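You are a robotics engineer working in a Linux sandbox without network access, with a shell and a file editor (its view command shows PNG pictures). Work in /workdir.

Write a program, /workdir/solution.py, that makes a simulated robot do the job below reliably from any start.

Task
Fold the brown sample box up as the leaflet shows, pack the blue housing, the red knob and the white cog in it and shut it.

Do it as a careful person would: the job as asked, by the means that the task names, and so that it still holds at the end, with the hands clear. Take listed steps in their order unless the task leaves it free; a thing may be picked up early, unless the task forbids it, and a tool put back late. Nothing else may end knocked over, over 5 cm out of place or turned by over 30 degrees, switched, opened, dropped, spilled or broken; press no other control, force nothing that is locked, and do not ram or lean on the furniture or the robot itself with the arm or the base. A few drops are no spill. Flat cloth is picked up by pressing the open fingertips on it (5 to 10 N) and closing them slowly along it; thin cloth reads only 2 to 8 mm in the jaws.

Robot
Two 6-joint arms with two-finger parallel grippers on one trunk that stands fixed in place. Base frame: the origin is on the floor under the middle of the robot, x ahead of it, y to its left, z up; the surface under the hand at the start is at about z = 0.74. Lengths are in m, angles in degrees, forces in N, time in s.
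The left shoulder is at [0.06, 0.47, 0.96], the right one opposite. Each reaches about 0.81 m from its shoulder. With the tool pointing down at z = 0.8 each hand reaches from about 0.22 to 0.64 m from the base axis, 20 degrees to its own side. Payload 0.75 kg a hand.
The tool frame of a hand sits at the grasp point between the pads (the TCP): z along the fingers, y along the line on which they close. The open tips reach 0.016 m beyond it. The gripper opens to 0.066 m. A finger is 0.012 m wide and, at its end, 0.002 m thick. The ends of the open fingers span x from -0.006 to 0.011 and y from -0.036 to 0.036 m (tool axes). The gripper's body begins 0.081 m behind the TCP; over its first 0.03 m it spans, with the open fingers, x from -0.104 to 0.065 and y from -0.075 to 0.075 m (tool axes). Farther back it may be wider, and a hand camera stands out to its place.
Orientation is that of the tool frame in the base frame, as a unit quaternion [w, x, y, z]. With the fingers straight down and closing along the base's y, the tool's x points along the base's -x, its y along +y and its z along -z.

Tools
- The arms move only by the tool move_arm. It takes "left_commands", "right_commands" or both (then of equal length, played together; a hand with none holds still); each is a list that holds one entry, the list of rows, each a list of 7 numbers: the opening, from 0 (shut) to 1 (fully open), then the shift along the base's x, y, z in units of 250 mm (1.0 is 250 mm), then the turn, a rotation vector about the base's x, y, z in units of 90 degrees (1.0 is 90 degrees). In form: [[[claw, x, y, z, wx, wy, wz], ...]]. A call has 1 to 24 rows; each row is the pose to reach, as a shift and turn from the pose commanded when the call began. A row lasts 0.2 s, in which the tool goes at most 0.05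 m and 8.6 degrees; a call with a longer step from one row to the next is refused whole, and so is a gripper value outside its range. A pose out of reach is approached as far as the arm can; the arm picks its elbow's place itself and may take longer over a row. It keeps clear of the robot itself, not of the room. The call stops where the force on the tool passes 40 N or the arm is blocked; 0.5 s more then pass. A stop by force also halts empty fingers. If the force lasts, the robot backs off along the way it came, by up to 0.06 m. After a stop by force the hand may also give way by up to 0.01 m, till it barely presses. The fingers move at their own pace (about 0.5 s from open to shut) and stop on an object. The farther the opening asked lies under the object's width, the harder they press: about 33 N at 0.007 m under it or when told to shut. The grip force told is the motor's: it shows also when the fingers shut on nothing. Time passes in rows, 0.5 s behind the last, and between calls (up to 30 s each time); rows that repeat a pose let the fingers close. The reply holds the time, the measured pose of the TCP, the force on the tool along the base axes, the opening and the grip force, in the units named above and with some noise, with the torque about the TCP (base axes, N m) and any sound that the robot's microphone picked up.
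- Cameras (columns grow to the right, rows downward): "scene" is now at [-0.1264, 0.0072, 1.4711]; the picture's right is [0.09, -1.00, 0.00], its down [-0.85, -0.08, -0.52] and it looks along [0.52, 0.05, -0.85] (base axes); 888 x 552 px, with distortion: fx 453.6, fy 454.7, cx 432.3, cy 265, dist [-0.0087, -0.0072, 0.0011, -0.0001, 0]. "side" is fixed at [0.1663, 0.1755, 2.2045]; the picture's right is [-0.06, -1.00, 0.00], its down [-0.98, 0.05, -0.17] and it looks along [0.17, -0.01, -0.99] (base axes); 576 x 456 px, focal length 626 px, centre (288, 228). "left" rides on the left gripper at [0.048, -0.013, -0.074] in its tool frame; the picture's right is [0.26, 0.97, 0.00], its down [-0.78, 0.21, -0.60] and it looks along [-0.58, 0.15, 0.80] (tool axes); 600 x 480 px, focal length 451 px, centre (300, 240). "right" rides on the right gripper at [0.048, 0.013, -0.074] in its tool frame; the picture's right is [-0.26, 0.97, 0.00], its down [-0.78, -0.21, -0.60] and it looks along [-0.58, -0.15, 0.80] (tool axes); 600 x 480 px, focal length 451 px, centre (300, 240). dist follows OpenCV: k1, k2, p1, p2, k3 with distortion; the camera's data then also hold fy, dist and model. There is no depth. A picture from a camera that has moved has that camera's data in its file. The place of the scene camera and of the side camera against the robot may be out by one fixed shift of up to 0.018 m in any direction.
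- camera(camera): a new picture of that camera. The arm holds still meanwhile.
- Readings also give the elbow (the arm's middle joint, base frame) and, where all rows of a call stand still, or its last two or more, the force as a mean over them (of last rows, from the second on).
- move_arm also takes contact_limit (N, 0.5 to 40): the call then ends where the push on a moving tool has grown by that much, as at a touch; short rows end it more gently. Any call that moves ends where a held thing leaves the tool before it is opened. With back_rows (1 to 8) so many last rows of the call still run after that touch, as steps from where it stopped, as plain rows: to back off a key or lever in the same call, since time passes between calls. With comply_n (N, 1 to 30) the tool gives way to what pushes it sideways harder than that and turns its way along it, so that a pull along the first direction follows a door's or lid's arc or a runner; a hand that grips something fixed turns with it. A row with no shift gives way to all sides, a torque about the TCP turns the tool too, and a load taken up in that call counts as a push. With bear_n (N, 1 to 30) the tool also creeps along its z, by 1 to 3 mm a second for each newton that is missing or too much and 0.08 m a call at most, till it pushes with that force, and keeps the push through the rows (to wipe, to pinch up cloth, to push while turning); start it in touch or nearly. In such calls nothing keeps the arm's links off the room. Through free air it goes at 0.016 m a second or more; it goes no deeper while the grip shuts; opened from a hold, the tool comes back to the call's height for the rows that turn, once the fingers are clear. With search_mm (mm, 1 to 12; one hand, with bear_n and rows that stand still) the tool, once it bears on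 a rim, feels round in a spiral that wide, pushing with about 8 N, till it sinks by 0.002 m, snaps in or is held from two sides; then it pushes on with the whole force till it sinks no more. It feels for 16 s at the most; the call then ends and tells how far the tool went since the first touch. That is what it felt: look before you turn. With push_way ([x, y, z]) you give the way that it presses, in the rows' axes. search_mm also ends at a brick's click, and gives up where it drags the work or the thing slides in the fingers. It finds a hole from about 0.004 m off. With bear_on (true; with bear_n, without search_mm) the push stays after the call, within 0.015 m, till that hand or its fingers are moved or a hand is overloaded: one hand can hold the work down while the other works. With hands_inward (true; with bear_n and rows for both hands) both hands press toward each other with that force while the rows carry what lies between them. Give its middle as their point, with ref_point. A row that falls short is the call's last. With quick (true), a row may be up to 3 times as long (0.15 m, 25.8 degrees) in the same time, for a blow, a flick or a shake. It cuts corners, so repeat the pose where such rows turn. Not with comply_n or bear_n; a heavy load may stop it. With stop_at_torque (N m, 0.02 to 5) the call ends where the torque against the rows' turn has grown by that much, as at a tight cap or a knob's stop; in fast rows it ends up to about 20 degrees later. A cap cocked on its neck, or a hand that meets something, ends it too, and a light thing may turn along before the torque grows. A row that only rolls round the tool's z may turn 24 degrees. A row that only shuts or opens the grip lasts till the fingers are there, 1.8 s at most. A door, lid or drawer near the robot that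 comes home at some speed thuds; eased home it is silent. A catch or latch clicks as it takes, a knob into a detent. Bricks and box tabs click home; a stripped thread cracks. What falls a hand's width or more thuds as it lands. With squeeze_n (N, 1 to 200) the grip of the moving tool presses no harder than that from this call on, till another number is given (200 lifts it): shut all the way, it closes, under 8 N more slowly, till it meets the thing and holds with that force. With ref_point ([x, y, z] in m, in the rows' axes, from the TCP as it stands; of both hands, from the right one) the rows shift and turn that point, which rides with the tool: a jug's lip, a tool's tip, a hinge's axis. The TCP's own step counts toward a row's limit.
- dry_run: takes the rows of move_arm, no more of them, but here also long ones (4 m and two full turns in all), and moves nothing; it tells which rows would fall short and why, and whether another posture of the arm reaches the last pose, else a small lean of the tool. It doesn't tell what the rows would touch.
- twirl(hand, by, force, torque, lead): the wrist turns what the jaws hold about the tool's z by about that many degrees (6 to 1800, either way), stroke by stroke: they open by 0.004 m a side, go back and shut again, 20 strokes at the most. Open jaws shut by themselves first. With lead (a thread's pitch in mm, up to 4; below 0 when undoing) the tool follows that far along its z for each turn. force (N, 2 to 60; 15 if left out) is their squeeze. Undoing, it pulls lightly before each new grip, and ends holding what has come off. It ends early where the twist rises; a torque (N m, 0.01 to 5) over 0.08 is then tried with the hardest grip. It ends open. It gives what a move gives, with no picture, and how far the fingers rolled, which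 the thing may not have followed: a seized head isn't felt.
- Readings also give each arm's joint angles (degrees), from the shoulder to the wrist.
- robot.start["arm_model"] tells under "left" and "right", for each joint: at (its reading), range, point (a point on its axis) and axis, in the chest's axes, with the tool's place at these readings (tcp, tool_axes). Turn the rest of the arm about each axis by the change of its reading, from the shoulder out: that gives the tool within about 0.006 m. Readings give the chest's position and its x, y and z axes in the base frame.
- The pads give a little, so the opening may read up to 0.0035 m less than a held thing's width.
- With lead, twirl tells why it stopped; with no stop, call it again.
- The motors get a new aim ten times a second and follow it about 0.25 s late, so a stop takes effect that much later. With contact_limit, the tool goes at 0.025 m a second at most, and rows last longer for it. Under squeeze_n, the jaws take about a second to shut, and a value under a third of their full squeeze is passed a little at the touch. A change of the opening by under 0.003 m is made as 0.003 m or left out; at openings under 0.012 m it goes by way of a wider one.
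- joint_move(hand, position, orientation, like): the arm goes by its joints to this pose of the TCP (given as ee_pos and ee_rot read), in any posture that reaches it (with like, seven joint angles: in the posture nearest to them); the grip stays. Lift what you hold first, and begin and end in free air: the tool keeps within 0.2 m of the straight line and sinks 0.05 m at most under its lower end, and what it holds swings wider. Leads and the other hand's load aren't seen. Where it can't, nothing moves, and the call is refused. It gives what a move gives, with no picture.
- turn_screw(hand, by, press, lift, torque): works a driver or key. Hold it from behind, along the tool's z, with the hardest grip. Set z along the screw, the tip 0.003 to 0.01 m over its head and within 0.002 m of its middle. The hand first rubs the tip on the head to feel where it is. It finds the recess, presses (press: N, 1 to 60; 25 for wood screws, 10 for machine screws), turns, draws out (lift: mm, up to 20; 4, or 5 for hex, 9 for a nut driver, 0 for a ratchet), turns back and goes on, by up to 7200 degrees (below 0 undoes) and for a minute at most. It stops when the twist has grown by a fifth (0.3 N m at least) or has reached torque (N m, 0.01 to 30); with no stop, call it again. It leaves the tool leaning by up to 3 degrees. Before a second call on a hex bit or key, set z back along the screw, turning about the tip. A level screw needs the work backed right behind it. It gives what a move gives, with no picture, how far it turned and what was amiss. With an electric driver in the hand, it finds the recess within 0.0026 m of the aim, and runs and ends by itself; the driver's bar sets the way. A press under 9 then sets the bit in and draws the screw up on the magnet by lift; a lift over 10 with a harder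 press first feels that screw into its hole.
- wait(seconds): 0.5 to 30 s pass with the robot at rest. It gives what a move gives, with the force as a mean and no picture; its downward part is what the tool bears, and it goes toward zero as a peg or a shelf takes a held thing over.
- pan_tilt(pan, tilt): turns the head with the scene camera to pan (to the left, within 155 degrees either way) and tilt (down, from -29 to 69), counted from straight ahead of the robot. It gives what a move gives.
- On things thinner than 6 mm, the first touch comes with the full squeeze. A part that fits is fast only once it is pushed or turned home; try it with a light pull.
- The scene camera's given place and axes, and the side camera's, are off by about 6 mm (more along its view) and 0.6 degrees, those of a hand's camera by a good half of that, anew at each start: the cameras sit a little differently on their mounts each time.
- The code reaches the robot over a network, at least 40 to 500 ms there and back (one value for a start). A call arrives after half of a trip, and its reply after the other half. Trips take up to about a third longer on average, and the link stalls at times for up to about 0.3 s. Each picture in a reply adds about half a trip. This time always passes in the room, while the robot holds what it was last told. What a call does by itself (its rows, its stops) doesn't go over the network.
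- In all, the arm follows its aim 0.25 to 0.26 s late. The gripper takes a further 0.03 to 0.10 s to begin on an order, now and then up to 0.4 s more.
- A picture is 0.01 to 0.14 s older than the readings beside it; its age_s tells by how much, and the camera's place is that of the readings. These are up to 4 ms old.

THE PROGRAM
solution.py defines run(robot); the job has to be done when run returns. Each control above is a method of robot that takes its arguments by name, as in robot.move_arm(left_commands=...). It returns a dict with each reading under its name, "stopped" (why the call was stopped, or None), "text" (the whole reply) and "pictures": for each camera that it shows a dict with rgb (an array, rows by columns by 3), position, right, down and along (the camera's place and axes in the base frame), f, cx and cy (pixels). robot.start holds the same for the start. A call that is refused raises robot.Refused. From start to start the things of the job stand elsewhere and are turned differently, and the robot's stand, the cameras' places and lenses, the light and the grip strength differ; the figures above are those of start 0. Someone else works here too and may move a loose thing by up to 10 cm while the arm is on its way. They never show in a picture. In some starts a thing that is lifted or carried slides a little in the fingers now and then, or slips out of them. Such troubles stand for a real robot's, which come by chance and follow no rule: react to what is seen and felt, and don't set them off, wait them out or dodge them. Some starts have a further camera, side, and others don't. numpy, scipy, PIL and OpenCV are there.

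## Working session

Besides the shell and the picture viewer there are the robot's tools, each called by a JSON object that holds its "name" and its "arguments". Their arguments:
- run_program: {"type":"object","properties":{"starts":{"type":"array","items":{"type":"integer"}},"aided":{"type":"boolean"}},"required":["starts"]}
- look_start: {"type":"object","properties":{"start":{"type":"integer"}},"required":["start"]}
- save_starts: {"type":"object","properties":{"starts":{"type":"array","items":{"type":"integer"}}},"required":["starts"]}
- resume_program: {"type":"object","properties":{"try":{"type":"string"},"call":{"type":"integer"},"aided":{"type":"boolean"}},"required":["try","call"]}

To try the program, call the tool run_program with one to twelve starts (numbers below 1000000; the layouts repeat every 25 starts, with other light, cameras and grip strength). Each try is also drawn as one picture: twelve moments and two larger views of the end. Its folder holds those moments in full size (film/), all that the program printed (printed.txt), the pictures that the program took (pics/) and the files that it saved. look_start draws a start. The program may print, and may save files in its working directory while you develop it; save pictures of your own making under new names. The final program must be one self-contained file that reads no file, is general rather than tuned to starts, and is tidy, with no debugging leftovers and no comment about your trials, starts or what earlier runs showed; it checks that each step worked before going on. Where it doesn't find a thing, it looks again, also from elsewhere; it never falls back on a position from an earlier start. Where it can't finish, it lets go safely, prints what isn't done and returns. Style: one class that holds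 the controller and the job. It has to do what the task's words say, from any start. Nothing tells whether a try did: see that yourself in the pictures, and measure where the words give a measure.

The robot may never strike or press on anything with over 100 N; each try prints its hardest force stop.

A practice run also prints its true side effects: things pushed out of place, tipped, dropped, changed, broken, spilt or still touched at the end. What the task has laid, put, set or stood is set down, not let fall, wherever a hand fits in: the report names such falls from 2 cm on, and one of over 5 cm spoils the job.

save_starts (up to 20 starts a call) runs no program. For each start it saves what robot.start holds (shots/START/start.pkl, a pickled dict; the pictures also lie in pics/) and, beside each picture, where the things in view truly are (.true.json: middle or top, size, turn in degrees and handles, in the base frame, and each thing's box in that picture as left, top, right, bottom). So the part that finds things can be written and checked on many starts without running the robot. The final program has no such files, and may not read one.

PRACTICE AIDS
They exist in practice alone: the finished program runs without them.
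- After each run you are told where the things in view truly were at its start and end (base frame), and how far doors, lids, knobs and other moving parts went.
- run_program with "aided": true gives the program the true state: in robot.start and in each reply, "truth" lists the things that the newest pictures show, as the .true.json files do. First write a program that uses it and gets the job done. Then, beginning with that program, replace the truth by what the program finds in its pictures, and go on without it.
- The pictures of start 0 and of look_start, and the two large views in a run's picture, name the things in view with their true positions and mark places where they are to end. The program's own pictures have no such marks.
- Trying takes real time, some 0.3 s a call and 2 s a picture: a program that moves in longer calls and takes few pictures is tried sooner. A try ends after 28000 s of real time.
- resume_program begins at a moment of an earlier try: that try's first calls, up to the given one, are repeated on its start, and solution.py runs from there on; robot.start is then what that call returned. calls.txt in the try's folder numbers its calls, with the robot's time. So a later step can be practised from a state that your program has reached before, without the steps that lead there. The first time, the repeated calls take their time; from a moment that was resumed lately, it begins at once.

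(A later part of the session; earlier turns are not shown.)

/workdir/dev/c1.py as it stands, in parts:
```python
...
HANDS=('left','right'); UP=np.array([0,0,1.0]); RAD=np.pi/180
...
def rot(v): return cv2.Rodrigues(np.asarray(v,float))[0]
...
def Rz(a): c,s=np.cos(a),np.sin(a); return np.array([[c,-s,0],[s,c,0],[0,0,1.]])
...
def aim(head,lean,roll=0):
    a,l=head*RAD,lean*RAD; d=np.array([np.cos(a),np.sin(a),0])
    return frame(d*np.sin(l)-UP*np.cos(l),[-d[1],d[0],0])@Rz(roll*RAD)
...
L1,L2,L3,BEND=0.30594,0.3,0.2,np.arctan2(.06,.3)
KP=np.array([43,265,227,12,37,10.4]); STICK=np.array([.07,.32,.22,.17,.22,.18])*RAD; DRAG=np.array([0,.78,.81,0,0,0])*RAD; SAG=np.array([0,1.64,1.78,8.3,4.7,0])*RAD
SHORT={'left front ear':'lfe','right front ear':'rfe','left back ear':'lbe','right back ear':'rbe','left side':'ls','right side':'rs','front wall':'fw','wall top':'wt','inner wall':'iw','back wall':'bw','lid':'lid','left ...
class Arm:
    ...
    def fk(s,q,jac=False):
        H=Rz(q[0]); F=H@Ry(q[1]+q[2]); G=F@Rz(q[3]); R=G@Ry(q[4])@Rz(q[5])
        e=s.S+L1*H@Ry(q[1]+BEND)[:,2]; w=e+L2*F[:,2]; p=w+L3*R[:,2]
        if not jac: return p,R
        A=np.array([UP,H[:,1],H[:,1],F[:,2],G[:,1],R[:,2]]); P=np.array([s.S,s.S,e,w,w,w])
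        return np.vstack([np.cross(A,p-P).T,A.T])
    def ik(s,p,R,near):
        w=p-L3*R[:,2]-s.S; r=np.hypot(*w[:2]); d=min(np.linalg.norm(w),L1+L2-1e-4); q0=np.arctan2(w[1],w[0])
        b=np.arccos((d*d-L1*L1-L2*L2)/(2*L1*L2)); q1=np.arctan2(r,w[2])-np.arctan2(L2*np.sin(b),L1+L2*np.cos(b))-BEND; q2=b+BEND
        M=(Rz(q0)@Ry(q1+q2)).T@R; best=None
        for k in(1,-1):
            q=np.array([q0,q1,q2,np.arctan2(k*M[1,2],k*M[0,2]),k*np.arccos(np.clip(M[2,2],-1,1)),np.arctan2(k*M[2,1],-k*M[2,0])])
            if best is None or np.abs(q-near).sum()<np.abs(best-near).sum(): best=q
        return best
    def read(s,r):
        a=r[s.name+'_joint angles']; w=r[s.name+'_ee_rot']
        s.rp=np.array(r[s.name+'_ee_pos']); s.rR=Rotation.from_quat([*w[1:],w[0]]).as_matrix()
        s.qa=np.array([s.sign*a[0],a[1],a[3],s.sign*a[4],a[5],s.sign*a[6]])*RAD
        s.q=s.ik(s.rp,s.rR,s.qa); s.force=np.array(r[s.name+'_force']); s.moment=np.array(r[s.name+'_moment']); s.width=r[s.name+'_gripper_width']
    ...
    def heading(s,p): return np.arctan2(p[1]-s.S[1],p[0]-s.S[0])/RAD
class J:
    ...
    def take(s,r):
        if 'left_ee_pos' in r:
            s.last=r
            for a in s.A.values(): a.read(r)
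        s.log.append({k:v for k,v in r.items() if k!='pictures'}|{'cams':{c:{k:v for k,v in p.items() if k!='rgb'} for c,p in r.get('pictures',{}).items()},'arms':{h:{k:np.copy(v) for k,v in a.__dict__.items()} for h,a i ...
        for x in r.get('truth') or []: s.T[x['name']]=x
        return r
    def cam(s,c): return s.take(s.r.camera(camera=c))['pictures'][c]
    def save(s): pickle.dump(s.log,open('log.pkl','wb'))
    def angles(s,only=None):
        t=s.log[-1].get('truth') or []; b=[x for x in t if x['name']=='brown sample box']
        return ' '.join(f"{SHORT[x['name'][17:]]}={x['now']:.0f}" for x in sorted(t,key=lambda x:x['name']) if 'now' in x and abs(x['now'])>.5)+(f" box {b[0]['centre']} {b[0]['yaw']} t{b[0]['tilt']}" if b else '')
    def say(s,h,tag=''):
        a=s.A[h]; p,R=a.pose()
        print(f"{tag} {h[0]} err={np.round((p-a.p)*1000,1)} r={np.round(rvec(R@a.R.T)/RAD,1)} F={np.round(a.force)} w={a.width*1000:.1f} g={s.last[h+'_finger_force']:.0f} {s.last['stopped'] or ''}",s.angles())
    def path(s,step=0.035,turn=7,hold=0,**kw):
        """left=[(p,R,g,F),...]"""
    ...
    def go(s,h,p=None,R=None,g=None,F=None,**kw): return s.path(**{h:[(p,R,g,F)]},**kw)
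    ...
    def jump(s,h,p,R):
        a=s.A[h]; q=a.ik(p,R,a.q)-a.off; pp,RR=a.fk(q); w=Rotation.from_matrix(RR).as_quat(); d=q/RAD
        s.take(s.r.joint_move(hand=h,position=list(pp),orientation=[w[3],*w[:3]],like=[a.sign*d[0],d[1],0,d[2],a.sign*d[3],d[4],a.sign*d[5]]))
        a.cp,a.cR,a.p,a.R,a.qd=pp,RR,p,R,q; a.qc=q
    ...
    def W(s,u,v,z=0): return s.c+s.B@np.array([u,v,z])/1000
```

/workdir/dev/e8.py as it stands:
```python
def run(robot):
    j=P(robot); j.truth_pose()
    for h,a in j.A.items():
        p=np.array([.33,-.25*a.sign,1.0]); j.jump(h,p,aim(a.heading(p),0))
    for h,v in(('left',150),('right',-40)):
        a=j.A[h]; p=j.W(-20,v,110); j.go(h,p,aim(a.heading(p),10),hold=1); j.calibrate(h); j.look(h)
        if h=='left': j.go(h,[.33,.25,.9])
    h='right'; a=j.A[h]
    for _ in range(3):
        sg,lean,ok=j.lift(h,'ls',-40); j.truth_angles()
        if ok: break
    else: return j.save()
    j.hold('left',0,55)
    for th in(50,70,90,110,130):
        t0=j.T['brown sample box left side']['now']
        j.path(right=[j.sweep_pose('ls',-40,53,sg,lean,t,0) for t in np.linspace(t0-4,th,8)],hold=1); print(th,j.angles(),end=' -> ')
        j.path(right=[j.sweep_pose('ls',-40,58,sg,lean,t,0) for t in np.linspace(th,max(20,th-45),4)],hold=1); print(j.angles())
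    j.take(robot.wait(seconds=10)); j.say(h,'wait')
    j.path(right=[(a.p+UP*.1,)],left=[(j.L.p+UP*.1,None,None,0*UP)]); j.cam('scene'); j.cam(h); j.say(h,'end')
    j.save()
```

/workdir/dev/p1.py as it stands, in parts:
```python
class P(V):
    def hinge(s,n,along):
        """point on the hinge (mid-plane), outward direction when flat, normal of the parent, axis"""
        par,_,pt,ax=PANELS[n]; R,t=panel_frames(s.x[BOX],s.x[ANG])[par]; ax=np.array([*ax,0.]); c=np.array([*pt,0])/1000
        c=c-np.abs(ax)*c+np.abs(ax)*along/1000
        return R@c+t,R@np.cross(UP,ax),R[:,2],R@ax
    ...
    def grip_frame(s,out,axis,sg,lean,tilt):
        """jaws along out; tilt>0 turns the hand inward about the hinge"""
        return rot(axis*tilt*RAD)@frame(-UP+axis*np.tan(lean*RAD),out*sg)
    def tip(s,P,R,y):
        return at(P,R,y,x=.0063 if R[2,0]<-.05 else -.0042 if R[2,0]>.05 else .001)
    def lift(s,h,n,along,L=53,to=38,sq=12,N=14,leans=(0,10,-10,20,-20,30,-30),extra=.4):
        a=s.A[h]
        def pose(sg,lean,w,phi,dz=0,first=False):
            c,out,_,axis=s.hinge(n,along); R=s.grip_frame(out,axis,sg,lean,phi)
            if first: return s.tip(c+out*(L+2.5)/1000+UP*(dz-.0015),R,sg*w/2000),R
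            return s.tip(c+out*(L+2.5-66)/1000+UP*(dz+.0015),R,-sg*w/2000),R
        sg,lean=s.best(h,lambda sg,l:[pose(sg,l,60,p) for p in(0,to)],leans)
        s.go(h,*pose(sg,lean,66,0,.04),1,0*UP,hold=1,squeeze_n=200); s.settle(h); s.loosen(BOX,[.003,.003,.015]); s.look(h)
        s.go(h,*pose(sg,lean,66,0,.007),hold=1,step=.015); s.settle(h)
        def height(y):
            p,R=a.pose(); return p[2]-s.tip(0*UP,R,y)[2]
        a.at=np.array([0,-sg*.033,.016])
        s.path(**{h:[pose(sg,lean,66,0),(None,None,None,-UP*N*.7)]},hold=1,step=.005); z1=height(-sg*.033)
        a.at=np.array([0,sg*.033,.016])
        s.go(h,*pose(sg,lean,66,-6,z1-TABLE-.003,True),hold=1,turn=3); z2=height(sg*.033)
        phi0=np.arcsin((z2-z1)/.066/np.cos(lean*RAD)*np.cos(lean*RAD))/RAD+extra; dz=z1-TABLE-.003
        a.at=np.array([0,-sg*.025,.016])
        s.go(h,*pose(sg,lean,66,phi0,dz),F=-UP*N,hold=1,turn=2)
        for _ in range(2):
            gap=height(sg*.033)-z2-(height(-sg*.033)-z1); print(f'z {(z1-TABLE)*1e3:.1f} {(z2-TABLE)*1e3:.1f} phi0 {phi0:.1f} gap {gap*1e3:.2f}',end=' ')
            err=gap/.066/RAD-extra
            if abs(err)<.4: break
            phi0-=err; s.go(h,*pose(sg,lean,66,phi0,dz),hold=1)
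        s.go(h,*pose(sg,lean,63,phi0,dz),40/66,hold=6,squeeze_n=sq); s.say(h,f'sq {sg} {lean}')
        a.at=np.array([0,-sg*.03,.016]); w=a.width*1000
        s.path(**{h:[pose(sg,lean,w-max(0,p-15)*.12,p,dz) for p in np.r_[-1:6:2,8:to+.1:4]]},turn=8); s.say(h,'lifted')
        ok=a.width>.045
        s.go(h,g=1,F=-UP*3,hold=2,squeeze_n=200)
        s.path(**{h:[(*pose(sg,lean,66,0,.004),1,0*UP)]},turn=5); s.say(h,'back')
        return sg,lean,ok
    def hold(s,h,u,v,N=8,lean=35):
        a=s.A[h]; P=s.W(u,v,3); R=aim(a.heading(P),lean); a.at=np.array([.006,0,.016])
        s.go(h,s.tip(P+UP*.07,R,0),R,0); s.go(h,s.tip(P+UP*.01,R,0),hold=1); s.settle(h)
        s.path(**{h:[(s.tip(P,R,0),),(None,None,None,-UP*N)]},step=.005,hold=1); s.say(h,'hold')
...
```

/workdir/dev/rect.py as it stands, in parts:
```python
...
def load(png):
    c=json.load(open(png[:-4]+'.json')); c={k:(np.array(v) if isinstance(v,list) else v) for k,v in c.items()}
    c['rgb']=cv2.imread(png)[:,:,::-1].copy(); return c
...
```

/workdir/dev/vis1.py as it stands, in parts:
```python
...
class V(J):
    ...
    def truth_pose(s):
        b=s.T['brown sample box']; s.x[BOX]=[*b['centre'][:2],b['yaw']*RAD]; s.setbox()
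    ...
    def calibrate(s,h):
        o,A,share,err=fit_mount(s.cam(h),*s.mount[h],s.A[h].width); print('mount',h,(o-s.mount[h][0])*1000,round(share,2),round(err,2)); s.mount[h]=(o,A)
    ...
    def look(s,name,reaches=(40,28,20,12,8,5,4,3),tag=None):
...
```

{"name": "run_program", "arguments": {"starts": [4], "aided": true}}

```text
start 4: the program ran to its end; ended at 74 s after 41 calls; force stops 0; side effects: none; picture: runs/017_start4/film.png
truly, at the start (base frame, m): brown sample box middle [0.435, -0.02, 0.741], turned -2.0 degrees; blue housing middle [0.62, 0.39, 0.75], turned 100.0 degrees; brown sample box inside top [0.435, -0.019, 0.743], turned -2.0 degrees; red knob middle [0.516, -0.27, 0.75], turned -91.0 degrees; white cog middle [0.295, -0.218, 0.75], turned -129.0 degrees; brown sample box left back ear middle [0.321, 0.091, 0.741], turned to 0.0 degrees (shut 90.0, open 0.0); brown sample box left lid wing middle [0.335, 0.198, 0.741], turned to 0.0 degrees (shut 90.0, open 0.0); brown sample box back wall middle [0.438, 0.088, 0.741], turned to -0.0 degrees (shut 90.0, open 0.0); brown sample box left side middle [0.317, -0.016, 0.741], turned to 0.0 degrees (shut 90.0, open 0.0); brown sample box lid middle [0.442, 0.191, 0.741], turned to 0.0 degrees (shut 90.0, open 0.0); brown sample box left front ear middle [0.313, -0.124, 0.741], turned to -0.0 degrees (shut 90.0, open 0.0); brown sample box front wall middle [0.431, -0.129, 0.741], turned to -0.0 degrees (shut 90.0, open 0.0); brown sample box wall top middle [0.43, -0.158, 0.741], turned to -0.0 degrees (shut 90.0, open 0.0); brown sample box inner wall middle [0.429, -0.188, 0.741], turned to -0.0 degrees (shut 90.0, open 0.0); brown sample box lid flap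 middle [0.446, 0.289, 0.741], turned to 0.0 degrees (shut 90.0, open 0.0); brown sample box right back ear middle [0.556, 0.083, 0.741], turned to 0.0 degrees (shut 90.0, open 0.0)
truly, at the end (base frame, m): brown sample box middle [0.442, -0.018, 0.742], turned 0.0 degrees; blue housing middle [0.62, 0.39, 0.75], turned 100.0 degrees; brown sample box inside top [0.442, -0.017, 0.743], turned 0.0 degrees; red knob middle [0.516, -0.27, 0.75], turned -91.0 degrees; white cog middle [0.295, -0.218, 0.75], turned -129.0 degrees; brown sample box back wall middle [0.442, 0.09, 0.742], turned to 0.0 degrees (shut 90.0, open 0.0); brown sample box left side middle [0.325, -0.018, 0.75], turned to 18.9 degrees (shut 90.0, open 0.0); brown sample box left back ear middle [0.325, 0.09, 0.75], turned to 0.0 degrees (shut 90.0, open 0.0); brown sample box left front ear middle [0.325, -0.125, 0.75], turned to 0.0 degrees (shut 90.0, open 0.0); brown sample box right back ear middle [0.56, 0.089, 0.742], turned to 0.0 degrees (shut 90.0, open 0.0); brown sample box right side middle [0.56, -0.019, 0.742], turned to 0.0 degrees (shut 90.0, open 0.0); brown sample box front wall middle [0.441, -0.127, 0.742], turned to 0.0 degrees (shut 90.0, open 0.0); brown sample box lid middle [0.442, 0.193, 0.741], turned to -0.0 degrees (shut 90.0, open 0.0); brown sample box wall top middle [0.441, -0.156, 0.742], turned to 0.0 degrees (shut 90.0, open 0.0); brown sample box inner wall middle [0.441, -0.186, 0.742], turned to 0.0 degrees (shut 90.0, open 0.0); brown sample box left lid wing middle [0.335, 0.197, 0.742], turned to 0.0 degrees (shut 90.0, open 0.0)
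truly, parts that move: brown sample box left back ear turns from 90 (shut) to 0 (open) degrees: 0 at the start, 0 to 0 on the way, 0 at the end; brown sample box left lid wing turns from 90 (shut) to 0 (open) degrees: 0 at the start, 0 to 0 on the way, 0 at the end; brown sample box back wall turns from 90 (shut) to 0 (open) degrees: -0 at the start, -0 to -0 on the way, 0 at the end; brown sample box left side turns from 90 (shut) to 0 (open) degrees: 0 at the start, 0 to 41.7 on the way, 18.9 at the end; brown sample box lid turns from 90 (shut) to 0 (open) degrees: 0 at the start, 0 to 0 on the way, -0 at the end; brown sample box left front ear turns from 90 (shut) to 0 (open) degrees: -0 at the start, -0 to -0 on the way, 0 at the end; brown sample box front wall turns from 90 (shut) to 0 (open) degrees: -0 at the start, -0 to -0 on the way, 0 at the end; brown sample box wall top turns from 90 (shut) to 0 (open) degrees: -0 at the start, -0 to -0 on the way, 0 at the end
mount left [-5.7   1.89  8.84] 0.95 0.16
mount right [ 1.32  3.14 -0.58] 0.97 0.28
z 2.2 -0.2 phi0 -1.7 gap 1.85 z 2.2 -0.2 phi0 -2.9 gap 0.21 sq 1 20 r err=[-2.6 -4.7  0.5] r=[-0.8  0.7  0.7] F=[-3. -6. 16.] w=59.0 g=9   box [0.435, -0.02, 0.742] -2.0 t0
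lifted r err=[-7.7 -4.8 -2.7] r=[-2.5 -2.3  3.7] F=[-12.  -8.  26.] w=52.9 g=8  ls=38 box [0.435, -0.02, 0.741] -2.0 t0
back r err=[-2.5  0.3  1.2] r=[ 0.3  0.6 -0.1] F=[ 8.  8. -8.] w=66.1 g=0  ls=14 box [0.435, -0.02, 0.742] -2.0 t0
hold l err=[-0.6  0.4 -0.2] r=[0.4 0.4 0.1] F=[-6.  8. 14.] w=0.0 g=26  ls=14 box [0.435, -0.02, 0.741] -2.0 t0
50 ls=28 box [0.435, -0.02, 0.741] -2.0 t0 -> ls=11 box [0.435, -0.02, 0.741] -2.0 t0
70 ls=36 box [0.435, -0.02, 0.741] -2.0 t0 -> ls=15 box [0.436, -0.021, 0.741] -2.0 t0
90 ls=42 box [0.442, -0.018, 0.741] 0.0 t0 -> ls=19 box [0.442, -0.019, 0.741] 0.0 t0
110 ls=19 box [0.442, -0.019, 0.741] 0.0 t0 -> ls=19 box [0.442, -0.019, 0.741] 0.0 t0
130 ls=19 box [0.442, -0.019, 0.741] 0.0 t0 -> ls=19 box [0.442, -0.019, 0.741] 0.0 t0
wait r err=[-2.5 -1.5 -0.8] r=[0.1 0.5 0. ] F=[ 9. 11. -6.] w=66.1 g=0  ls=19 box [0.442, -0.019, 0.741] 0.0 t0
end r err=[-3.3  4.6 -0.1] r=[0.1 0.3 0.2] F=[ 1.  1. -6.] w=66.1 g=0  ls=19 box [0.442, -0.018, 0.742] 0.0 t0
```

```bash
cd /workdir && python3 - <<'EOF'
s=open('dev/p1.py').read()
s=s.replace("""        s.go(h,g=1,F=-UP*3,hold=2,squeeze_n=200)
        s.path(**{h:[(*pose(sg,lean,66,0,.004),1,0*UP)]},turn=5); s.say(h,'back')
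        return sg,lean,ok
""","""        if not ok:
            s.go(h,F=0*UP); s.go(h,a.p+UP*.02,g=1); return sg,lean,ok
        for k in range(3):
            w=min(66,a.width*1000+(14 if k==0 else 22))
            s.path(**{h:[(*pose(sg,lean,w,to,dz),w/66,-UP*8),(*pose(sg,lean,w,1,dz),w/66,-UP*12)]},hold=1); s.say(h,'back')
            s.go(h,*pose(sg,lean,w-6,1,dz),(w-25)/66,hold=4,squeeze_n=8); s.say(h,'sq'); w=a.width*1000
            s.path(**{h:[pose(sg,lean,w-p*.2,p,dz) for p in np.r_[4:to+.1:6]]},turn=8); s.say(h,'lifted')
            if a.width<.036: break
        return sg,lean,ok
    def clamp_pose(s,n,along,sg,lean,th,r=.012):
        c,out,nz,axis=s.hinge(n,along); R=s.grip_frame(out,axis,sg,lean,th-90)
        return s.tip(c+rot(axis*th*RAD)@out*r,R,0),R
""")
open('dev/p1.py','w').write(s)
s=open('dev/e8.py').read()
i=s.index("    j.hold('left'")
s=s[:i]+'''    j.go(h,*j.clamp_pose('ls',-40,sg,lean,90),1,0*UP,hold=1); j.say(h,'open')
    for th in(90,100,115,130,145,60):
        j.go(h,*j.clamp_pose('ls',-40,sg,lean,min(th,115)),0,hold=4,squeeze_n=20)
        j.go(h,*j.clamp_pose('ls',-40,sg,lean,th),hold=1); j.say(h,f'clamp {th}')
        j.go(h,*j.clamp_pose('ls',-40,sg,lean,th-20),.9,hold=3); print('   ->',j.angles())
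    j.take(robot.wait(seconds=20)); j.say(h,'wait')
    j.go(h,*j.clamp_pose('ls',-40,sg,lean,90),0,hold=4); j.go(h,a.p+UP*.06,hold=2); j.cam('scene'); j.say(h,'air'); j.go(h,a.p-UP*.06,hold=2,step=.02)
    j.go(h,g=1,hold=2); j.go(h,a.p+UP*.1); j.cam('scene'); j.cam(h); j.say(h,'end')
    j.save()
'''
open('dev/e8.py','w').write(s)
EOF
cat dev/c1.py dev/vis1.py dev/p1.py dev/e8.py > solution.py
```

```text
(no output)
```

{"name": "run_program", "arguments": {"starts": [4], "aided": true}}

```text
start 4: the program ran to its end; ended at 162 s after 89 calls; force stops 1, the hardest at 46 N; side effects: none; picture: runs/018_start4/film.png
truly, at the start (base frame, m): brown sample box middle [0.435, -0.02, 0.741], turned -2.0 degrees; blue housing middle [0.62, 0.39, 0.75], turned 100.0 degrees; brown sample box inside top [0.435, -0.019, 0.743], turned -2.0 degrees; red knob middle [0.516, -0.27, 0.75], turned -91.0 degrees; white cog middle [0.295, -0.218, 0.75], turned -129.0 degrees; brown sample box left back ear middle [0.321, 0.091, 0.741], turned to 0.0 degrees (shut 90.0, open 0.0); brown sample box left lid wing middle [0.335, 0.198, 0.741], turned to 0.0 degrees (shut 90.0, open 0.0); brown sample box back wall middle [0.438, 0.088, 0.741], turned to -0.0 degrees (shut 90.0, open 0.0); brown sample box left side middle [0.317, -0.016, 0.741], turned to 0.0 degrees (shut 90.0, open 0.0); brown sample box lid middle [0.442, 0.191, 0.741], turned to 0.0 degrees (shut 90.0, open 0.0); brown sample box left front ear middle [0.313, -0.124, 0.741], turned to -0.0 degrees (shut 90.0, open 0.0); brown sample box front wall middle [0.431, -0.129, 0.741], turned to -0.0 degrees (shut 90.0, open 0.0); brown sample box wall top middle [0.43, -0.158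, 0.741], turned to -0.0 degrees (shut 90.0, open 0.0); brown sample box inner wall middle [0.429, -0.188, 0.741], turned to -0.0 degrees (shut 90.0, open 0.0); brown sample box lid flap middle [0.446, 0.289, 0.741], turned to 0.0 degrees (shut 90.0, open 0.0); brown sample box right back ear middle [0.556, 0.083, 0.741], turned to 0.0 degrees (shut 90.0, open 0.0)
truly, at the end (base frame, m): brown sample box middle [0.447, -0.013, 0.742], turned 0.0 degrees; blue housing middle [0.62, 0.39, 0.75], turned 100.0 degrees; brown sample box inside top [0.447, -0.011, 0.743], turned 0.0 degrees; red knob middle [0.516, -0.27, 0.75], turned -91.0 degrees; white cog middle [0.295, -0.218, 0.75], turned -129.0 degrees; brown sample box left side middle [0.33, -0.013, 0.748], turned to 14.4 degrees (shut 90.0, open 0.0); brown sample box left front ear middle [0.329, -0.12, 0.748], turned to 0.6 degrees (shut 90.0, open 0.0); brown sample box left lid wing middle [0.34, 0.202, 0.742], turned to 0.6 degrees (shut 90.0, open 0.0); brown sample box front wall middle [0.447, -0.121, 0.742], turned to 0.3 degrees (shut 90.0, open 0.0); brown sample box wall top middle [0.446, -0.151, 0.742], turned to -0.0 degrees (shut 90.0, open 0.0); brown sample box left back ear middle [0.33, 0.095, 0.748], turned to 0.0 degrees (shut 90.0, open 0.0); brown sample box lid flap middle [0.448, 0.297, 0.742], turned to 0.0 degrees (shut 90.0, open 0.0); brown sample box lid middle [0.448, 0.198, 0.742], turned to -0.1 degrees (shut 90.0, open 0.0); brown sample box inner wall middle [0.446, -0.181, 0.742], turned to -0.0 degrees (shut 90.0, open 0.0); brown sample box back wall middle [0.447, 0.095, 0.742], turned to 0.1 degrees (shut 90.0, open 0.0); brown sample box right side middle [0.565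, -0.013, 0.742], turned to 0.0 degrees (shut 90.0, open 0.0)
truly, parts that move: brown sample box left back ear turns from 90 (shut) to 0 (open) degrees: 0 at the start, 0 to 0 on the way, 0 at the end; brown sample box left lid wing turns from 90 (shut) to 0 (open) degrees: 0 at the start, 0 to 0.6 on the way, 0.6 at the end; brown sample box back wall turns from 90 (shut) to 0 (open) degrees: -0 at the start, -0 to 0.8 on the way, 0.1 at the end; brown sample box left side turns from 90 (shut) to 0 (open) degrees: 0 at the start, 0 to 48.9 on the way, 14.4 at the end; brown sample box lid turns from 90 (shut) to 0 (open) degrees: 0 at the start, -0.1 to 0 on the way, -0.1 at the end; brown sample box left front ear turns from 90 (shut) to 0 (open) degrees: -0 at the start, -0 to 0.6 on the way, 0.6 at the end; brown sample box front wall turns from 90 (shut) to 0 (open) degrees: -0 at the start, -0 to 0.6 on the way, 0.3 at the end; brown sample box wall top turns from 90 (shut) to 0 (open) degrees: -0 at the start, -0 to -0 on the way, -0 at the end
ht hand): the force on the tool passed its limit at 46 N (the readings are from after the stop); the commanded pose is now the measured one ls=21 box [0.435, -0.02, 0.742] -2.0 t0
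back r err=[0. 0. 0.] r=[0. 0. 0.] F=[ 6.  6. -3.] w=61.0 g=0 stopped in row 2 (right hand): the force on the tool passed its limit at 46 N (the readings are from after the stop); the commanded pose is now the measured one ls=21 box [0.435, -0.02, 0.742] -2.0 t0
sq r err=[3.5 3.4 9.5] r=[ 0.8 -1.4  0.4] F=[ 7. 10. -6.] w=40.1 g=0  ls=14 box [0.435, -0.02, 0.742] -2.0 t0
lifted r err=[2.7 3.1 8. ] r=[ 0.5 -1.3  0.1] F=[-9. -8.  3.] w=40.1 g=0  ls=16 box [0.435, -0.02, 0.742] -2.0 t0
back r err=[ 2.8 -7.7  0.5] r=[-1.   0.1  0.1] F=[ 9.  7. -2.] w=62.3 g=0  ls=3 box [0.435, -0.021, 0.742] -2.0 t0
sq r err=[ 3.1 -6.8 -0.2] r=[-1.1 -0.   0.8] F=[-3. -6.  8.] w=38.5 g=1  ls=2 box [0.435, -0.021, 0.742] -2.0 t0
lifted r err=[-6.2 -5.9 -1.1] r=[-3.4 -2.4  2.7] F=[-14. -12.  22.] w=35.5 g=0  ls=11 box [0.435, -0.021, 0.741] -2.0 t0
open r err=[3.3 3.6 8.1] r=[ 0.5 -1.1  0.6] F=[ 8.  9. -6.] w=66.1 g=0  ls=11 box [0.436, -0.02, 0.742] -2.0 t0
clamp 90 r err=[3.8 2.4 8. ] r=[ 0.4 -1.2  0.5] F=[ 2.  4. -7.] w=0.0 g=6  ls=11 box [0.436, -0.02, 0.742] -2.0 t0
   -> ls=11 box [0.436, -0.02, 0.742] -2.0 t0
clamp 100 r err=[2.2 3.2 8.1] r=[ 1.  -1.2  0.7] F=[-6. -5.  3.] w=0.0 g=5  ls=11 box [0.436, -0.02, 0.742] -2.0 t0
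   -> ls=11 box [0.436, -0.02, 0.742] -2.0 t0
clamp 115 r err=[3.2 2.7 8. ] r=[ 0.7 -1.   0.2] F=[-10.  -8.   4.] w=0.0 g=0  ls=11 box [0.436, -0.02, 0.742] -2.0 t0
   -> ls=11 box [0.436, -0.02, 0.742] -2.0 t0
clamp 130 r err=[2.3 3.2 8.1] r=[ 0.5 -1.4  0. ] F=[-11.  -9.   4.] w=0.0 g=8  ls=11 box [0.436, -0.02, 0.742] -2.0 t0
   -> ls=11 box [0.436, -0.02, 0.742] -2.0 t0
clamp 145 r err=[3.5 1.3 8.2] r=[ 0.2 -1.4 -0.2] F=[-15. -11.   6.] w=0.0 g=0  ls=11 box [0.436, -0.02, 0.742] -2.0 t0
   -> ls=11 box [0.447, -0.014, 0.742] -1.0 t0
clamp 60 r err=[3.7 3.2 7.9] r=[ 0.6 -1.4  1.4] F=[1. 0. 3.] w=0.0 g=2  ls=11 box [0.447, -0.014, 0.742] -1.0 t0
   -> bw=1 fw=1 lfe=1 ls=3 box [0.444, -0.014, 0.746] -2.0 t3
wait r err=[ 8.1  6.2 18.4] r=[ 0.9 -2.5  1.1] F=[-3. -6. 17.] w=58.1 g=0  bw=1 fw=1 lfe=1 ls=3 box [0.444, -0.014, 0.746] -2.0 t3
air r err=[ 4.8  4.1 10.1] r=[ 1.  -1.2  0.7] F=[ 3.  4. -7.] w=0.0 g=27  lfe=1 lw=1 ls=14 box [0.447, -0.013, 0.742] 0.0 t0
end r err=[3.3 1.7 9. ] r=[ 0.9 -1.1  0.4] F=[ 1.  1. -6.] w=65.7 g=0  lfe=1 lw=1 ls=14 box [0.447, -0.013, 0.742] 0.0 t0
```

```bash
cd /workdir && head -14 runs/018_start4/printed.txt | cut -c1-210 | sed 's/box \[.*//'
```

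```text
mount left [-5.7   1.89  8.84] 0.95 0.16
mount right [ 1.33  3.14 -0.58] 0.97 0.28
z 2.0 -0.4 phi0 -1.7 gap 0.93 z 2.0 -0.4 phi0 -2.1 gap 0.41 sq 1 20 r err=[-0.9 -2.3  0.3] r=[-0.8  0.4  0.9] F=[-4. -7. 25.] w=62.3 g=9   
lifted r err=[ 4.6 -5.5 -8.4] r=[-1.3 -4.3  3.2] F=[-3.  3. 16.] w=39.4 g=0   
z 2.9 0.1 phi0 -2.0 gap 1.14 z 2.9 0.1 phi0 -2.6 gap 0.56 sq 1 20 r err=[-1.9 -4.6  0.4] r=[-1.   0.8  0.8] F=[-4. -7. 24.] w=59.6 g=10  ls=1 
lifted r err=[ 0.5 -6.5 -7. ] r=[-2.6 -3.7  3.6] F=[-6. -1. 18.] w=41.4 g=0  ls=2 
z 4.0 1.5 phi0 -1.8 gap 1.20 z 4.0 1.5 phi0 -2.5 gap 0.57 sq 1 20 r err=[-1.2 -4.7  0.6] r=[-1.1  0.8  0.3] F=[-4. -9. 21.] w=60.3 g=11  ls=3 
lifted r err=[-5.1 -5.4 -3.3] r=[-3.5 -3.   3.6] F=[-12. -10.  28.] w=54.7 g=8  ls=41 
back r err=[-5.2 -3.1  0.4] r=[-0.9  0.6  0.7] F=[3. 7. 7.] w=65.9 g=0  ls=15 
sq r err=[-3.4 -3.4  0.1] r=[-1.1  0.6  0.9] F=[-7. -7. 21.] w=55.6 g=8  ls=15 
lifted r err=[-7.8 -4.3 -1.1] r=[-3.2 -1.9  2.9] F=[-11.  -8.  27.] w=53.1 g=6  ls=49 
STOP stopped in row 2 (right hand): the force on the tool passed its limit at 46 N (the readings are from after the stop); the commanded pose is now the measured one []
STOP r err=[11.6 -3.4 12.7] r=[-3.1 32.2  1.2] F=[ 6.  6. -3.] w=61.0 g=0 stopped in row 2 (right hand): the force on the tool passed its limit at 46 N (the readings are from after the stop); the commanded pose
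back r err=[0. 0. 0.] r=[0. 0. 0.] F=[ 6.  6. -3.] w=61.0 g=0 stopped in row 2 (right hand): the force on the tool passed its limit at 46 N (the readings are from after the stop); the commanded pose is now the 
```

```bash
cd /workdir/dev && cat > fitk.py <<'EOF'
import pickle,numpy as np,glob
from c1 import *
X=[];Y=[]
for d in('016_start4','017_start4','018_start4'):
    L=pickle.load(open(f'../runs/{d}/log.pkl','rb'))
    for l in L[3:]:
        if l.get('stopped'): break
        if 'left_ee_pos' not in l: continue
        for h in HANDS:
            s=l['arms'][h]; a=Arm(h); q=s['q']; qc=a.ik(s['cp'],s['cR'],q); Jm=a.fk(q,True); R=a.fk(q)[1]
            e,f=L1*np.sin(q[1]+BEND),L2*np.sin(q[1]+q[2]); load=np.array([0,2*e+f,f,0,0,0])+.06*Jm[3:].T@np.cross(UP,R[:,2])
            X.append(np.c_[qc-q,load]); Y.append(-Jm.T@np.r_[s['force'],s['moment']])
X=np.array(X);Y=np.array(Y)
for j in range(6):
    A=np.c_[X[:,j],np.ones(len(X))]; c=np.linalg.lstsq(A,Y[:,j],rcond=None)[0]; r=Y[:,j]-A@c
    print(j,c,'sd',r.std().round(3),'range',Y[:,j].min().round(2),Y[:,j].max().round(2),'sag',c[1]/c[0]/RAD)
EOF
python3 fitk.py
```

```text
0 [74.14  0.   -0.14] sd 0.441 range -3.88 1.64 sag 0.0
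1 [186.49  -2.35   5.14] sd 1.422 range -4.61 14.25 sag -0.7228683579875926
2 [236.1   -5.75   3.44] sd 1.291 range -5.71 7.32 sag -1.395558132764424
3 [21.53 21.19  0.14] sd 0.223 range -1.85 0.52 sag 56.3789637917725
4 [ 72.74 -12.6    0.94] sd 1.561 range -4.47 3.29 sag -9.924375416531474
5 [ 3.85  0.   -0.01] sd 0.071 range -0.3 0.28 sag 0.0
```

```bash
cd /workdir/dev && cat > show.py <<'EOF'
import pickle,numpy as np,sys
from c1 import *
np.set_printoptions(precision=1,formatter={'float':lambda x:f'{x:5.1f}'})
L=pickle.load(open(f'../runs/{sys.argv[1]}/log.pkl','rb')); h=sys.argv[2]
for i,l in enumerate(L):
    if 'left_ee_pos' not in l or not int(sys.argv[3])<=i<int(sys.argv[4]): continue
    s=l['arms'][h]; a=Arm(h); q=s['q']; qc=a.ik(s['cp'],s['cR'],q); Jm=a.fk(q,True)
    print(i,np.round(q[3:]/RAD),'dq',(qc-q)/RAD,'err',(s['qd']-q)/RAD,'tau',-Jm.T@np.r_[s['force'],s['moment']],'M',s['moment'])
EOF
python3 show.py 017_start4 right 8 24
```

```text
10 [ 21.0  33.0 -53.0] dq [  0.2  -1.6  -0.4  -0.1  -0.1   0.3] err [  0.1   0.3  -0.4  -0.4   0.2   0.5] tau [  0.6  -1.4   2.7  -0.2   1.7  -0.1] M [ -0.1   0.3   0.0]
11 [ 20.0  33.0 -52.0] dq [  0.2  -0.1  -1.2   0.0   0.2   0.2] err [  0.0  -0.2   0.0   0.5  -0.2  -0.4] tau [ -0.4  -0.2  -2.8   0.2  -1.7  -0.0] M [ -0.1   0.0   0.0]
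12 [ 21.0  33.0 -52.0] dq [  0.1  -1.9  -0.8   0.3  -0.0  -0.3] err [ -0.0  -0.1   0.5  -0.1   0.3  -0.2] tau [ -0.3  -3.1  -1.4   0.2  -0.2   0.1] M [ -0.2   0.1   0.1]
14 [ 23.0  29.0 -55.0] dq [  0.5  -0.7   0.4  -0.1  -0.3   0.3] err [  0.3  -0.6   0.8  -0.5   0.0   0.4] tau [  0.1   2.3   1.1  -0.0  -0.0   0.1] M [ -0.2   0.2   0.1]
15 [ 22.0  29.0 -54.0] dq [  0.2  -2.1   0.4   0.4  -0.3  -0.1] err [ -0.2   0.3   0.0   0.9   0.0  -0.7] tau [  0.3  -1.3   2.6  -0.2   1.8  -0.0] M [  0.1  -0.1  -0.1]
16 [ 23.0  28.0 -55.0] dq [ -0.1  -0.5   0.0   0.6  -0.0  -0.5] err [ -0.2  -0.1  -0.4  -0.1   0.2  -0.0] tau [  0.3   1.6   0.4  -0.1   0.1  -0.1] M [  0.2  -0.1  -0.1]
17 [ 24.0  28.0 -57.0] dq [  0.0   1.0   0.3  -0.5   0.8   1.4] err [ -0.1   0.2  -0.7  -0.8   0.0   1.2] tau [  0.2   8.3   4.2  -0.2   0.9   0.1] M [ -0.0  -0.6  -0.1]
18 [ 14.0  22.0 -48.0] dq [  0.1  -0.6   0.7  -0.6  -0.4  -0.4] err [ -0.2   0.4  -0.4   0.5  -0.8   0.3] tau [  0.0   4.3   4.0  -0.5   1.1  -0.2] M [ -0.2   0.6  -0.1]
19 [ 21.0  28.0 -53.0] dq [  0.2   1.5   0.5   0.5  -0.1  -0.4] err [  0.1   0.3  -0.1   0.4  -1.8  -0.6] tau [  0.0   9.7   1.8   0.1  -0.5   0.0] M [ -0.1  -0.9  -0.3]
20 [ 21.0  25.0 -53.0] dq [  0.4   0.1   0.8  -0.6   0.3   1.1] err [  0.1   0.4  -0.6  -0.5  -1.1   0.5] tau [  1.3   7.1   5.7  -0.1   1.9   0.0] M [ -0.2  -0.2  -0.1]
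21 [ 20.0  26.0 -53.0] dq [  0.3   0.9   0.2   0.1   0.5   0.8] err [  0.2   0.4  -0.4   0.1  -1.2   0.5] tau [  0.2   6.7   1.8   0.3   0.2   0.2] M [ -0.0  -0.7  -0.0]
22 [ 37.0  71.0 -61.0] dq [ -1.4   1.8  -0.2  -1.3  -0.9   0.3] err [ -1.5   0.8  -0.5   4.2  -0.0  -0.3] tau [ -3.1  10.2   1.1  -1.8  -4.2   0.0] M [ -0.1  -0.4  -0.1]
23 [ 41.0  72.0 -60.0] dq [ -0.6   0.2  -0.7   0.3  -0.7  -1.3] err [ -0.7   0.4  -0.4   0.7  -0.7  -1.3] tau [ -1.6   3.0  -1.9  -0.1  -3.3  -0.1] M [ -0.3   0.1   0.1]
```

```bash
cd /workdir && cat > dev/e9.py <<'EOF'
def run(robot):
    global KP
    KP=np.array([100,265,227,78,120,20.])
    j=P(robot); rng=np.random.default_rng(0); D=[]
    for h,a in j.A.items():
        p=np.array([.33,-.25*a.sign,1.0]); j.jump(h,p,aim(a.heading(p),0))
    h='left'; a=j.L; T=np.array([.30,.40,TABLE])
    for T,lean,side in(([.48,.42,TABLE],0,0),([.5,.42,TABLE],20,35),([.45,.40,TABLE],-30,0),([.56,.52,TABLE],48,0)):
        T=np.array(T); hd=a.heading(T); d=Rz(hd*RAD); R=rot(d[:,0]*side*RAD)@aim(hd,lean); a.at=np.array([0,0,.016])
        j.go(h,j.tip(T+UP*.08,R,0),R,0); j.go(h,j.tip(T+UP*.01,R,0),hold=1); j.go(h,j.tip(T,R,0),F=-UP*5,hold=1,step=.005)
        j.go(h,*a.pose())
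        for k in range(16):
            N=rng.uniform(8,26); F=d@[rng.uniform(-.3,.3)*N,rng.uniform(-.35,.35)*N,-N]
            if not j.go(h,F=F,hold=2): break
            D.append((lean,*F,*a.qc,*a.q,*a.qd,*a.force,*a.moment))
        j.go(h,F=0*UP); j.go(h,a.p+UP*.08)
    np.save('D.npy',D)
EOF
cat dev/c1.py dev/vis1.py dev/p1.py dev/e9.py > solution.py
```

```text
(no output)
```

{"name": "run_program", "arguments": {"starts": [4], "aided": true}}

```text
start 4: the program ran to its end; ended at 121 s after 90 calls; force stops 0; side effects: none; picture: runs/019_start4/film.png
truly, at the start (base frame, m): brown sample box middle [0.435, -0.02, 0.741], turned -2.0 degrees; blue housing middle [0.62, 0.39, 0.75], turned 100.0 degrees; brown sample box inside top [0.435, -0.019, 0.743], turned -2.0 degrees; red knob middle [0.516, -0.27, 0.75], turned -91.0 degrees; white cog middle [0.295, -0.218, 0.75], turned -129.0 degrees; brown sample box left back ear middle [0.321, 0.091, 0.741], turned to 0.0 degrees (shut 90.0, open 0.0); brown sample box left lid wing middle [0.335, 0.198, 0.741], turned to 0.0 degrees (shut 90.0, open 0.0); brown sample box back wall middle [0.438, 0.088, 0.741], turned to -0.0 degrees (shut 90.0, open 0.0); brown sample box left side middle [0.317, -0.016, 0.741], turned to 0.0 degrees (shut 90.0, open 0.0); brown sample box lid middle [0.442, 0.191, 0.741], turned to 0.0 degrees (shut 90.0, open 0.0); brown sample box left front ear middle [0.313, -0.124, 0.741], turned to -0.0 degrees (shut 90.0, open 0.0); brown sample box front wall middle [0.431, -0.129, 0.741], turned to -0.0 degrees (shut 90.0, open 0.0); brown sample box wall top middle [0.43, -0.158, 0.741], turned to -0.0 degrees (shut 90.0, open 0.0); brown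 sample box inner wall middle [0.429, -0.188, 0.741], turned to -0.0 degrees (shut 90.0, open 0.0); brown sample box lid flap middle [0.446, 0.289, 0.741], turned to 0.0 degrees (shut 90.0, open 0.0); brown sample box right back ear middle [0.556, 0.083, 0.741], turned to 0.0 degrees (shut 90.0, open 0.0)
truly, at the end (base frame, m): brown sample box middle [0.435, -0.02, 0.741], turned -2.0 degrees; blue housing middle [0.62, 0.39, 0.75], turned 100.0 degrees; brown sample box inside top [0.435, -0.019, 0.743], turned -2.0 degrees; red knob middle [0.516, -0.27, 0.75], turned -91.0 degrees; white cog middle [0.295, -0.218, 0.75], turned -129.0 degrees; brown sample box lid flap middle [0.446, 0.289, 0.741], turned to 0.0 degrees (shut 90.0, open 0.0); brown sample box inner wall middle [0.429, -0.188, 0.741], turned to -0.0 degrees (shut 90.0, open 0.0); brown sample box left front ear middle [0.313, -0.124, 0.741], turned to -0.0 degrees (shut 90.0, open 0.0); brown sample box wall top middle [0.43, -0.158, 0.741], turned to -0.0 degrees (shut 90.0, open 0.0); brown sample box front wall middle [0.431, -0.129, 0.741], turned to -0.0 degrees (shut 90.0, open 0.0); brown sample box right lid wing middle [0.55, 0.19, 0.741], turned to 0.0 degrees (shut 90.0, open 0.0); brown sample box left side middle [0.317, -0.016, 0.741], turned to 0.0 degrees (shut 90.0, open 0.0); brown sample box right front ear middle [0.549, -0.132, 0.741], turned to -0.0 degrees (shut 90.0, open 0.0); brown sample box lid middle [0.442, 0.191, 0.741], turned to 0.0 degrees (shut 90.0, open 0.0); brown sample box left lid wing middle [0.335, 0.198, 0.741], turned to 0.0 degrees (shut 90.0, open 0.0); brown sample box right side middle [0.553, -0.024, 0.741], turned to 0.0 degrees (shut 90.0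, open 0.0)
truly, parts that move: brown sample box left back ear turns from 90 (shut) to 0 (open) degrees: 0 at the start, 0 to 0 on the way, 0 at the end; brown sample box left lid wing turns from 90 (shut) to 0 (open) degrees: 0 at the start, 0 to 0 on the way, 0 at the end; brown sample box back wall turns from 90 (shut) to 0 (open) degrees: -0 at the start, -0 to -0 on the way, -0 at the end; brown sample box left side turns from 90 (shut) to 0 (open) degrees: 0 at the start, 0 to 0 on the way, 0 at the end; brown sample box lid turns from 90 (shut) to 0 (open) degrees: 0 at the start, 0 to 0 on the way, 0 at the end; brown sample box left front ear turns from 90 (shut) to 0 (open) degrees: -0 at the start, -0 to -0 on the way, -0 at the end; brown sample box front wall turns from 90 (shut) to 0 (open) degrees: -0 at the start, -0 to -0 on the way, -0 at the end; brown sample box wall top turns from 90 (shut) to 0 (open) degrees: -0 at the start, -0 to -0 on the way, -0 at the end
STOP None ["left hand out of reach, approached as far as the arm can: row 11 (row 11: the arm can't take that pose from this posture; short by 0.005 m and 3.0 degrees)"]
STOP l err=[-10.5 -12.2   0.1] r=[ 0.   9.1 -1.5] F=[ 2. -1.  4.] w=0.0 g=26   box [0.435, -0.02, 0.741] -2.0 t0
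STOP None ["left hand out of reach, approached as far as the arm can: row 1 (row 1: the arm can't take that pose from this posture; short by 0.017 m and 1.0 degrees)"]
STOP l err=[-11.3 -11.7  64.2] r=[ 0.   0.5 -0.1] F=[-3.  0.  5.] w=0.0 g=26   box [0.435, -0.02, 0.741] -2.0 t0
STOP None ['left hand out of reach, approached as far as the arm can: row 9 (row 9: joint 4, 6 at its end (1 is at the shoulder); short by 0.004 m and 0.0 degrees)']
STOP l err=[-2.5 -6.  35.5] r=[ 0.4 -0.9  0. ] F=[-7. -1.  6.] w=0.0 g=26   box [0.435, -0.02, 0.741] -2.0 t0
STOP None ["left hand out of reach, approached as far as the arm can: row 2 (row 2: the arm can't take that pose from this posture; short by 0.025 m and 0.0 degrees)"]
STOP l err=[  5.9   1.7 -42.6] r=[-0.4 -1.4  0.4] F=[ 1. -1. -8.] w=0.0 g=26   box [0.435, -0.02, 0.741] -2.0 t0
```

```bash
cd /workdir/dev && cat > fitk.py <<'EOF'
import numpy as np
from c1 import *
D=np.load('../runs/019_start4/D.npy'); a=Arm('left')
for lean in np.unique(D[:,0]):
    E=D[D[:,0]==lean]; print('lean',lean,len(E),E[0,10:16]/RAD)
    if len(E)<8: continue
    dq=E[:,4:10]-E[:,10:16]; want=np.array([a.fk(e[10:16],True).T@np.r_[e[1:4],np.cross(a.fk(e[10:16])[1][:,2]*.016,e[1:4])] for e in E]); tau=np.array([-a.fk(e[10:16],True).T@e[22:28] for e in E])
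    for j in range(6):
        k=np.polyfit(dq[:,j],tau[:,j],1); k2=np.polyfit(tau[:,j],dq[:,j],1); m=np.polyfit(want[:,j],(E[:,10+j]-E[:,16+j])/RAD,1); g=np.polyfit(want[:,j],tau[:,j],1)
        print(j,f'K {k[0]:.0f}..{1/k2[0]:.0f} sd tau {tau[:,j].std():.2f} moved/Nm {m[0]:.2f} gain {g[0]:.2f}',np.round(np.std(E[:,10+j])/RAD,2))
    print('F gain',[round(np.polyfit(E[:,1+i],-E[:,22+i],1)[0],2) for i in range(3)])
EOF
python3 fitk.py
```

```text
lean -30.0 16 [-9.99 49.25 79.06 -0.17 82.42  0.32]
0 K 81..83 sd tau 1.20 moved/Nm 0.01 gain 0.80 0.02
1 K 247..326 sd tau 2.54 moved/Nm 0.01 gain 0.93 0.06
2 K 328..591 sd tau 2.62 moved/Nm -0.00 gain 1.58 0.09
3 K 61..63 sd tau 0.63 moved/Nm 0.01 gain 0.77 0.04
4 K 167..310 sd tau 1.21 moved/Nm 0.03 gain 1.37 0.1
5 K 5..65 sd tau 0.02 moved/Nm -35897252098830.46 gain 47037450382647.80 0.07
F gain [np.float64(2.24), np.float64(0.85), np.float64(0.85)]
lean 0.0 16 [ -7.24  33.99 102.99   0.13  43.38  -0.79]
0 K 78..80 sd tau 1.37 moved/Nm 0.01 gain 0.77 0.04
1 K 258..277 sd tau 2.41 moved/Nm 0.00 gain 0.97 0.05
2 K 237..395 sd tau 2.41 moved/Nm 0.01 gain 1.16 0.12
3 K 66..74 sd tau 0.53 moved/Nm 0.05 gain 0.84 0.11
4 K 145..192 sd tau 1.01 moved/Nm -0.02 gain 1.31 0.15
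5 K 4..115 sd tau 0.06 moved/Nm 175242955488178.41 gain -398470255553977.12 0.16
F gain [np.float64(1.44), np.float64(0.81), np.float64(0.97)]
lean 20.0 16 [-23.9   37.47 109.66  65.89  42.9  -64.81]
0 K 62..78 sd tau 1.33 moved/Nm 0.01 gain 0.60 0.06
1 K 274..312 sd tau 2.66 moved/Nm 0.00 gain 1.07 0.07
2 K 275..375 sd tau 2.78 moved/Nm 0.00 gain 1.36 0.15
3 K 67..87 sd tau 0.79 moved/Nm -0.03 gain 1.24 0.37
4 K 100..171 sd tau 1.00 moved/Nm 0.03 gain 0.85 0.14
5 K 3..86 sd tau 0.09 moved/Nm -341079509137598.69 gain -51734861236411.70 0.3
F gain [np.float64(1.73), np.float64(0.63), np.float64(1.05)]
lean 48.0 16 [  3.79  29.86 116.46  -5.58  -4.45   6.84]
0 K 41..417 sd tau 0.44 moved/Nm 0.58 gain 0.12 1.15
1 K 206..237 sd tau 2.07 moved/Nm 0.06 gain 0.58 0.32
2 K 325..401 sd tau 2.01 moved/Nm 0.18 gain 0.68 0.49
3 K -0..-14 sd tau 0.07 moved/Nm -19.94 gain -0.70 2.45
4 K 140..246 sd tau 0.90 moved/Nm 0.32 gain 0.75 0.36
5 K 0..16 sd tau 0.08 moved/Nm -434833311679874.31 gain -13416069300268.17 2.4
F gain [np.float64(0.86), np.float64(0.15), np.float64(0.55)]
```

```bash
cd /workdir && sed -i 's/KP=np.array(\[43,265,227,12,37,10.4\])/KP=np.array([80,265,250,72,140,10.4])/' dev/c1.py && python3 - <<'EOF'
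s=open('dev/p1.py').read()
s=s.replace("extra=.4):","extra=.4,test=False):")
s=s.replace("""        s.path(**{h:[pose(sg,lean,w-max(0,p-15)""","""        if test:
            print(f'\\nTRIAL lean {lean} sq {sq} extra {extra} w {w:.1f} g {s.last[h+"_finger_force"]:.0f} Fz {a.force[2]:.0f} tip1 {(height(-sg*w/2000)-z1)*1e3:.1f} tip2 {(height(sg*w/2000)-z2)*1e3:.1f} |',end=' ')
            for p in(-1,1,3,6,10,14):
                s.go(h,*pose(sg,lean,w,p,dz)); th=s.T['brown sample box left side']['now']
                print(f'{(height(sg*w/2000)-z2)*1e3:.1f}:{53*np.sin(th*RAD):.1f}',end=' ')
                if a.width<.05: print('SLIP',end=''); break
            print()
            s.go(h,F=0*UP); s.go(h,a.p+UP*.015,g=1,squeeze_n=200); c,out,_,_=s.hinge(n,along); p,R=pose(sg,lean,66,-4,0,True)
            s.path(**{h:[(p-out*.02+UP*.02,R),(p-out*.02+UP*.003,R,None,-UP*5),(p-out*.02+UP*.02,R,None,0*UP)]},step=.01); return
        s.path(**{h:[pose(sg,lean,w-max(0,p-15)""")
s=s.replace("""; print(f'z {(z1-TABLE)*1e3:.1f} {(z2-TABLE)*1e3:.1f} phi0 {phi0:.1f} gap {gap*1e3:.2f}',end=' ')""","""; print(f'z {(z1-TABLE)*1e3:.1f} {(z2-TABLE)*1e3:.1f} gap {gap*1e3:.2f}',end=' ')""")
s=s.replace("hold=6,squeeze_n=sq); s.say(h,f'sq {sg} {lean}')","hold=6,squeeze_n=sq)")
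open('dev/p1.py','w').write(s)
EOF
cat > dev/e10.py <<'EOF'
def run(robot):
    j=P(robot); j.truth_pose()
    for h,a in j.A.items():
        p=np.array([.33,-.25*a.sign,1.0]); j.jump(h,p,aim(a.heading(p),0))
    h='right'; a=j.A[h]; p=j.W(-20,-40,110); j.go(h,p,aim(a.heading(p),10),hold=1); j.calibrate(h); j.look(h)
    for lean,extra,sq in((0,0,8),(0,0,14),(20,0,8),(20,0,14),(0,-.6,10),(20,-.6,10),(0,.6,10),(20,.6,10)):
        j.lift(h,'ls',-50,leans=(lean,),extra=extra,sq=sq,N=16,test=True)
    j.save()
EOF
cat dev/c1.py dev/vis1.py dev/p1.py dev/e10.py > solution.py
```

```text
(no output)
```

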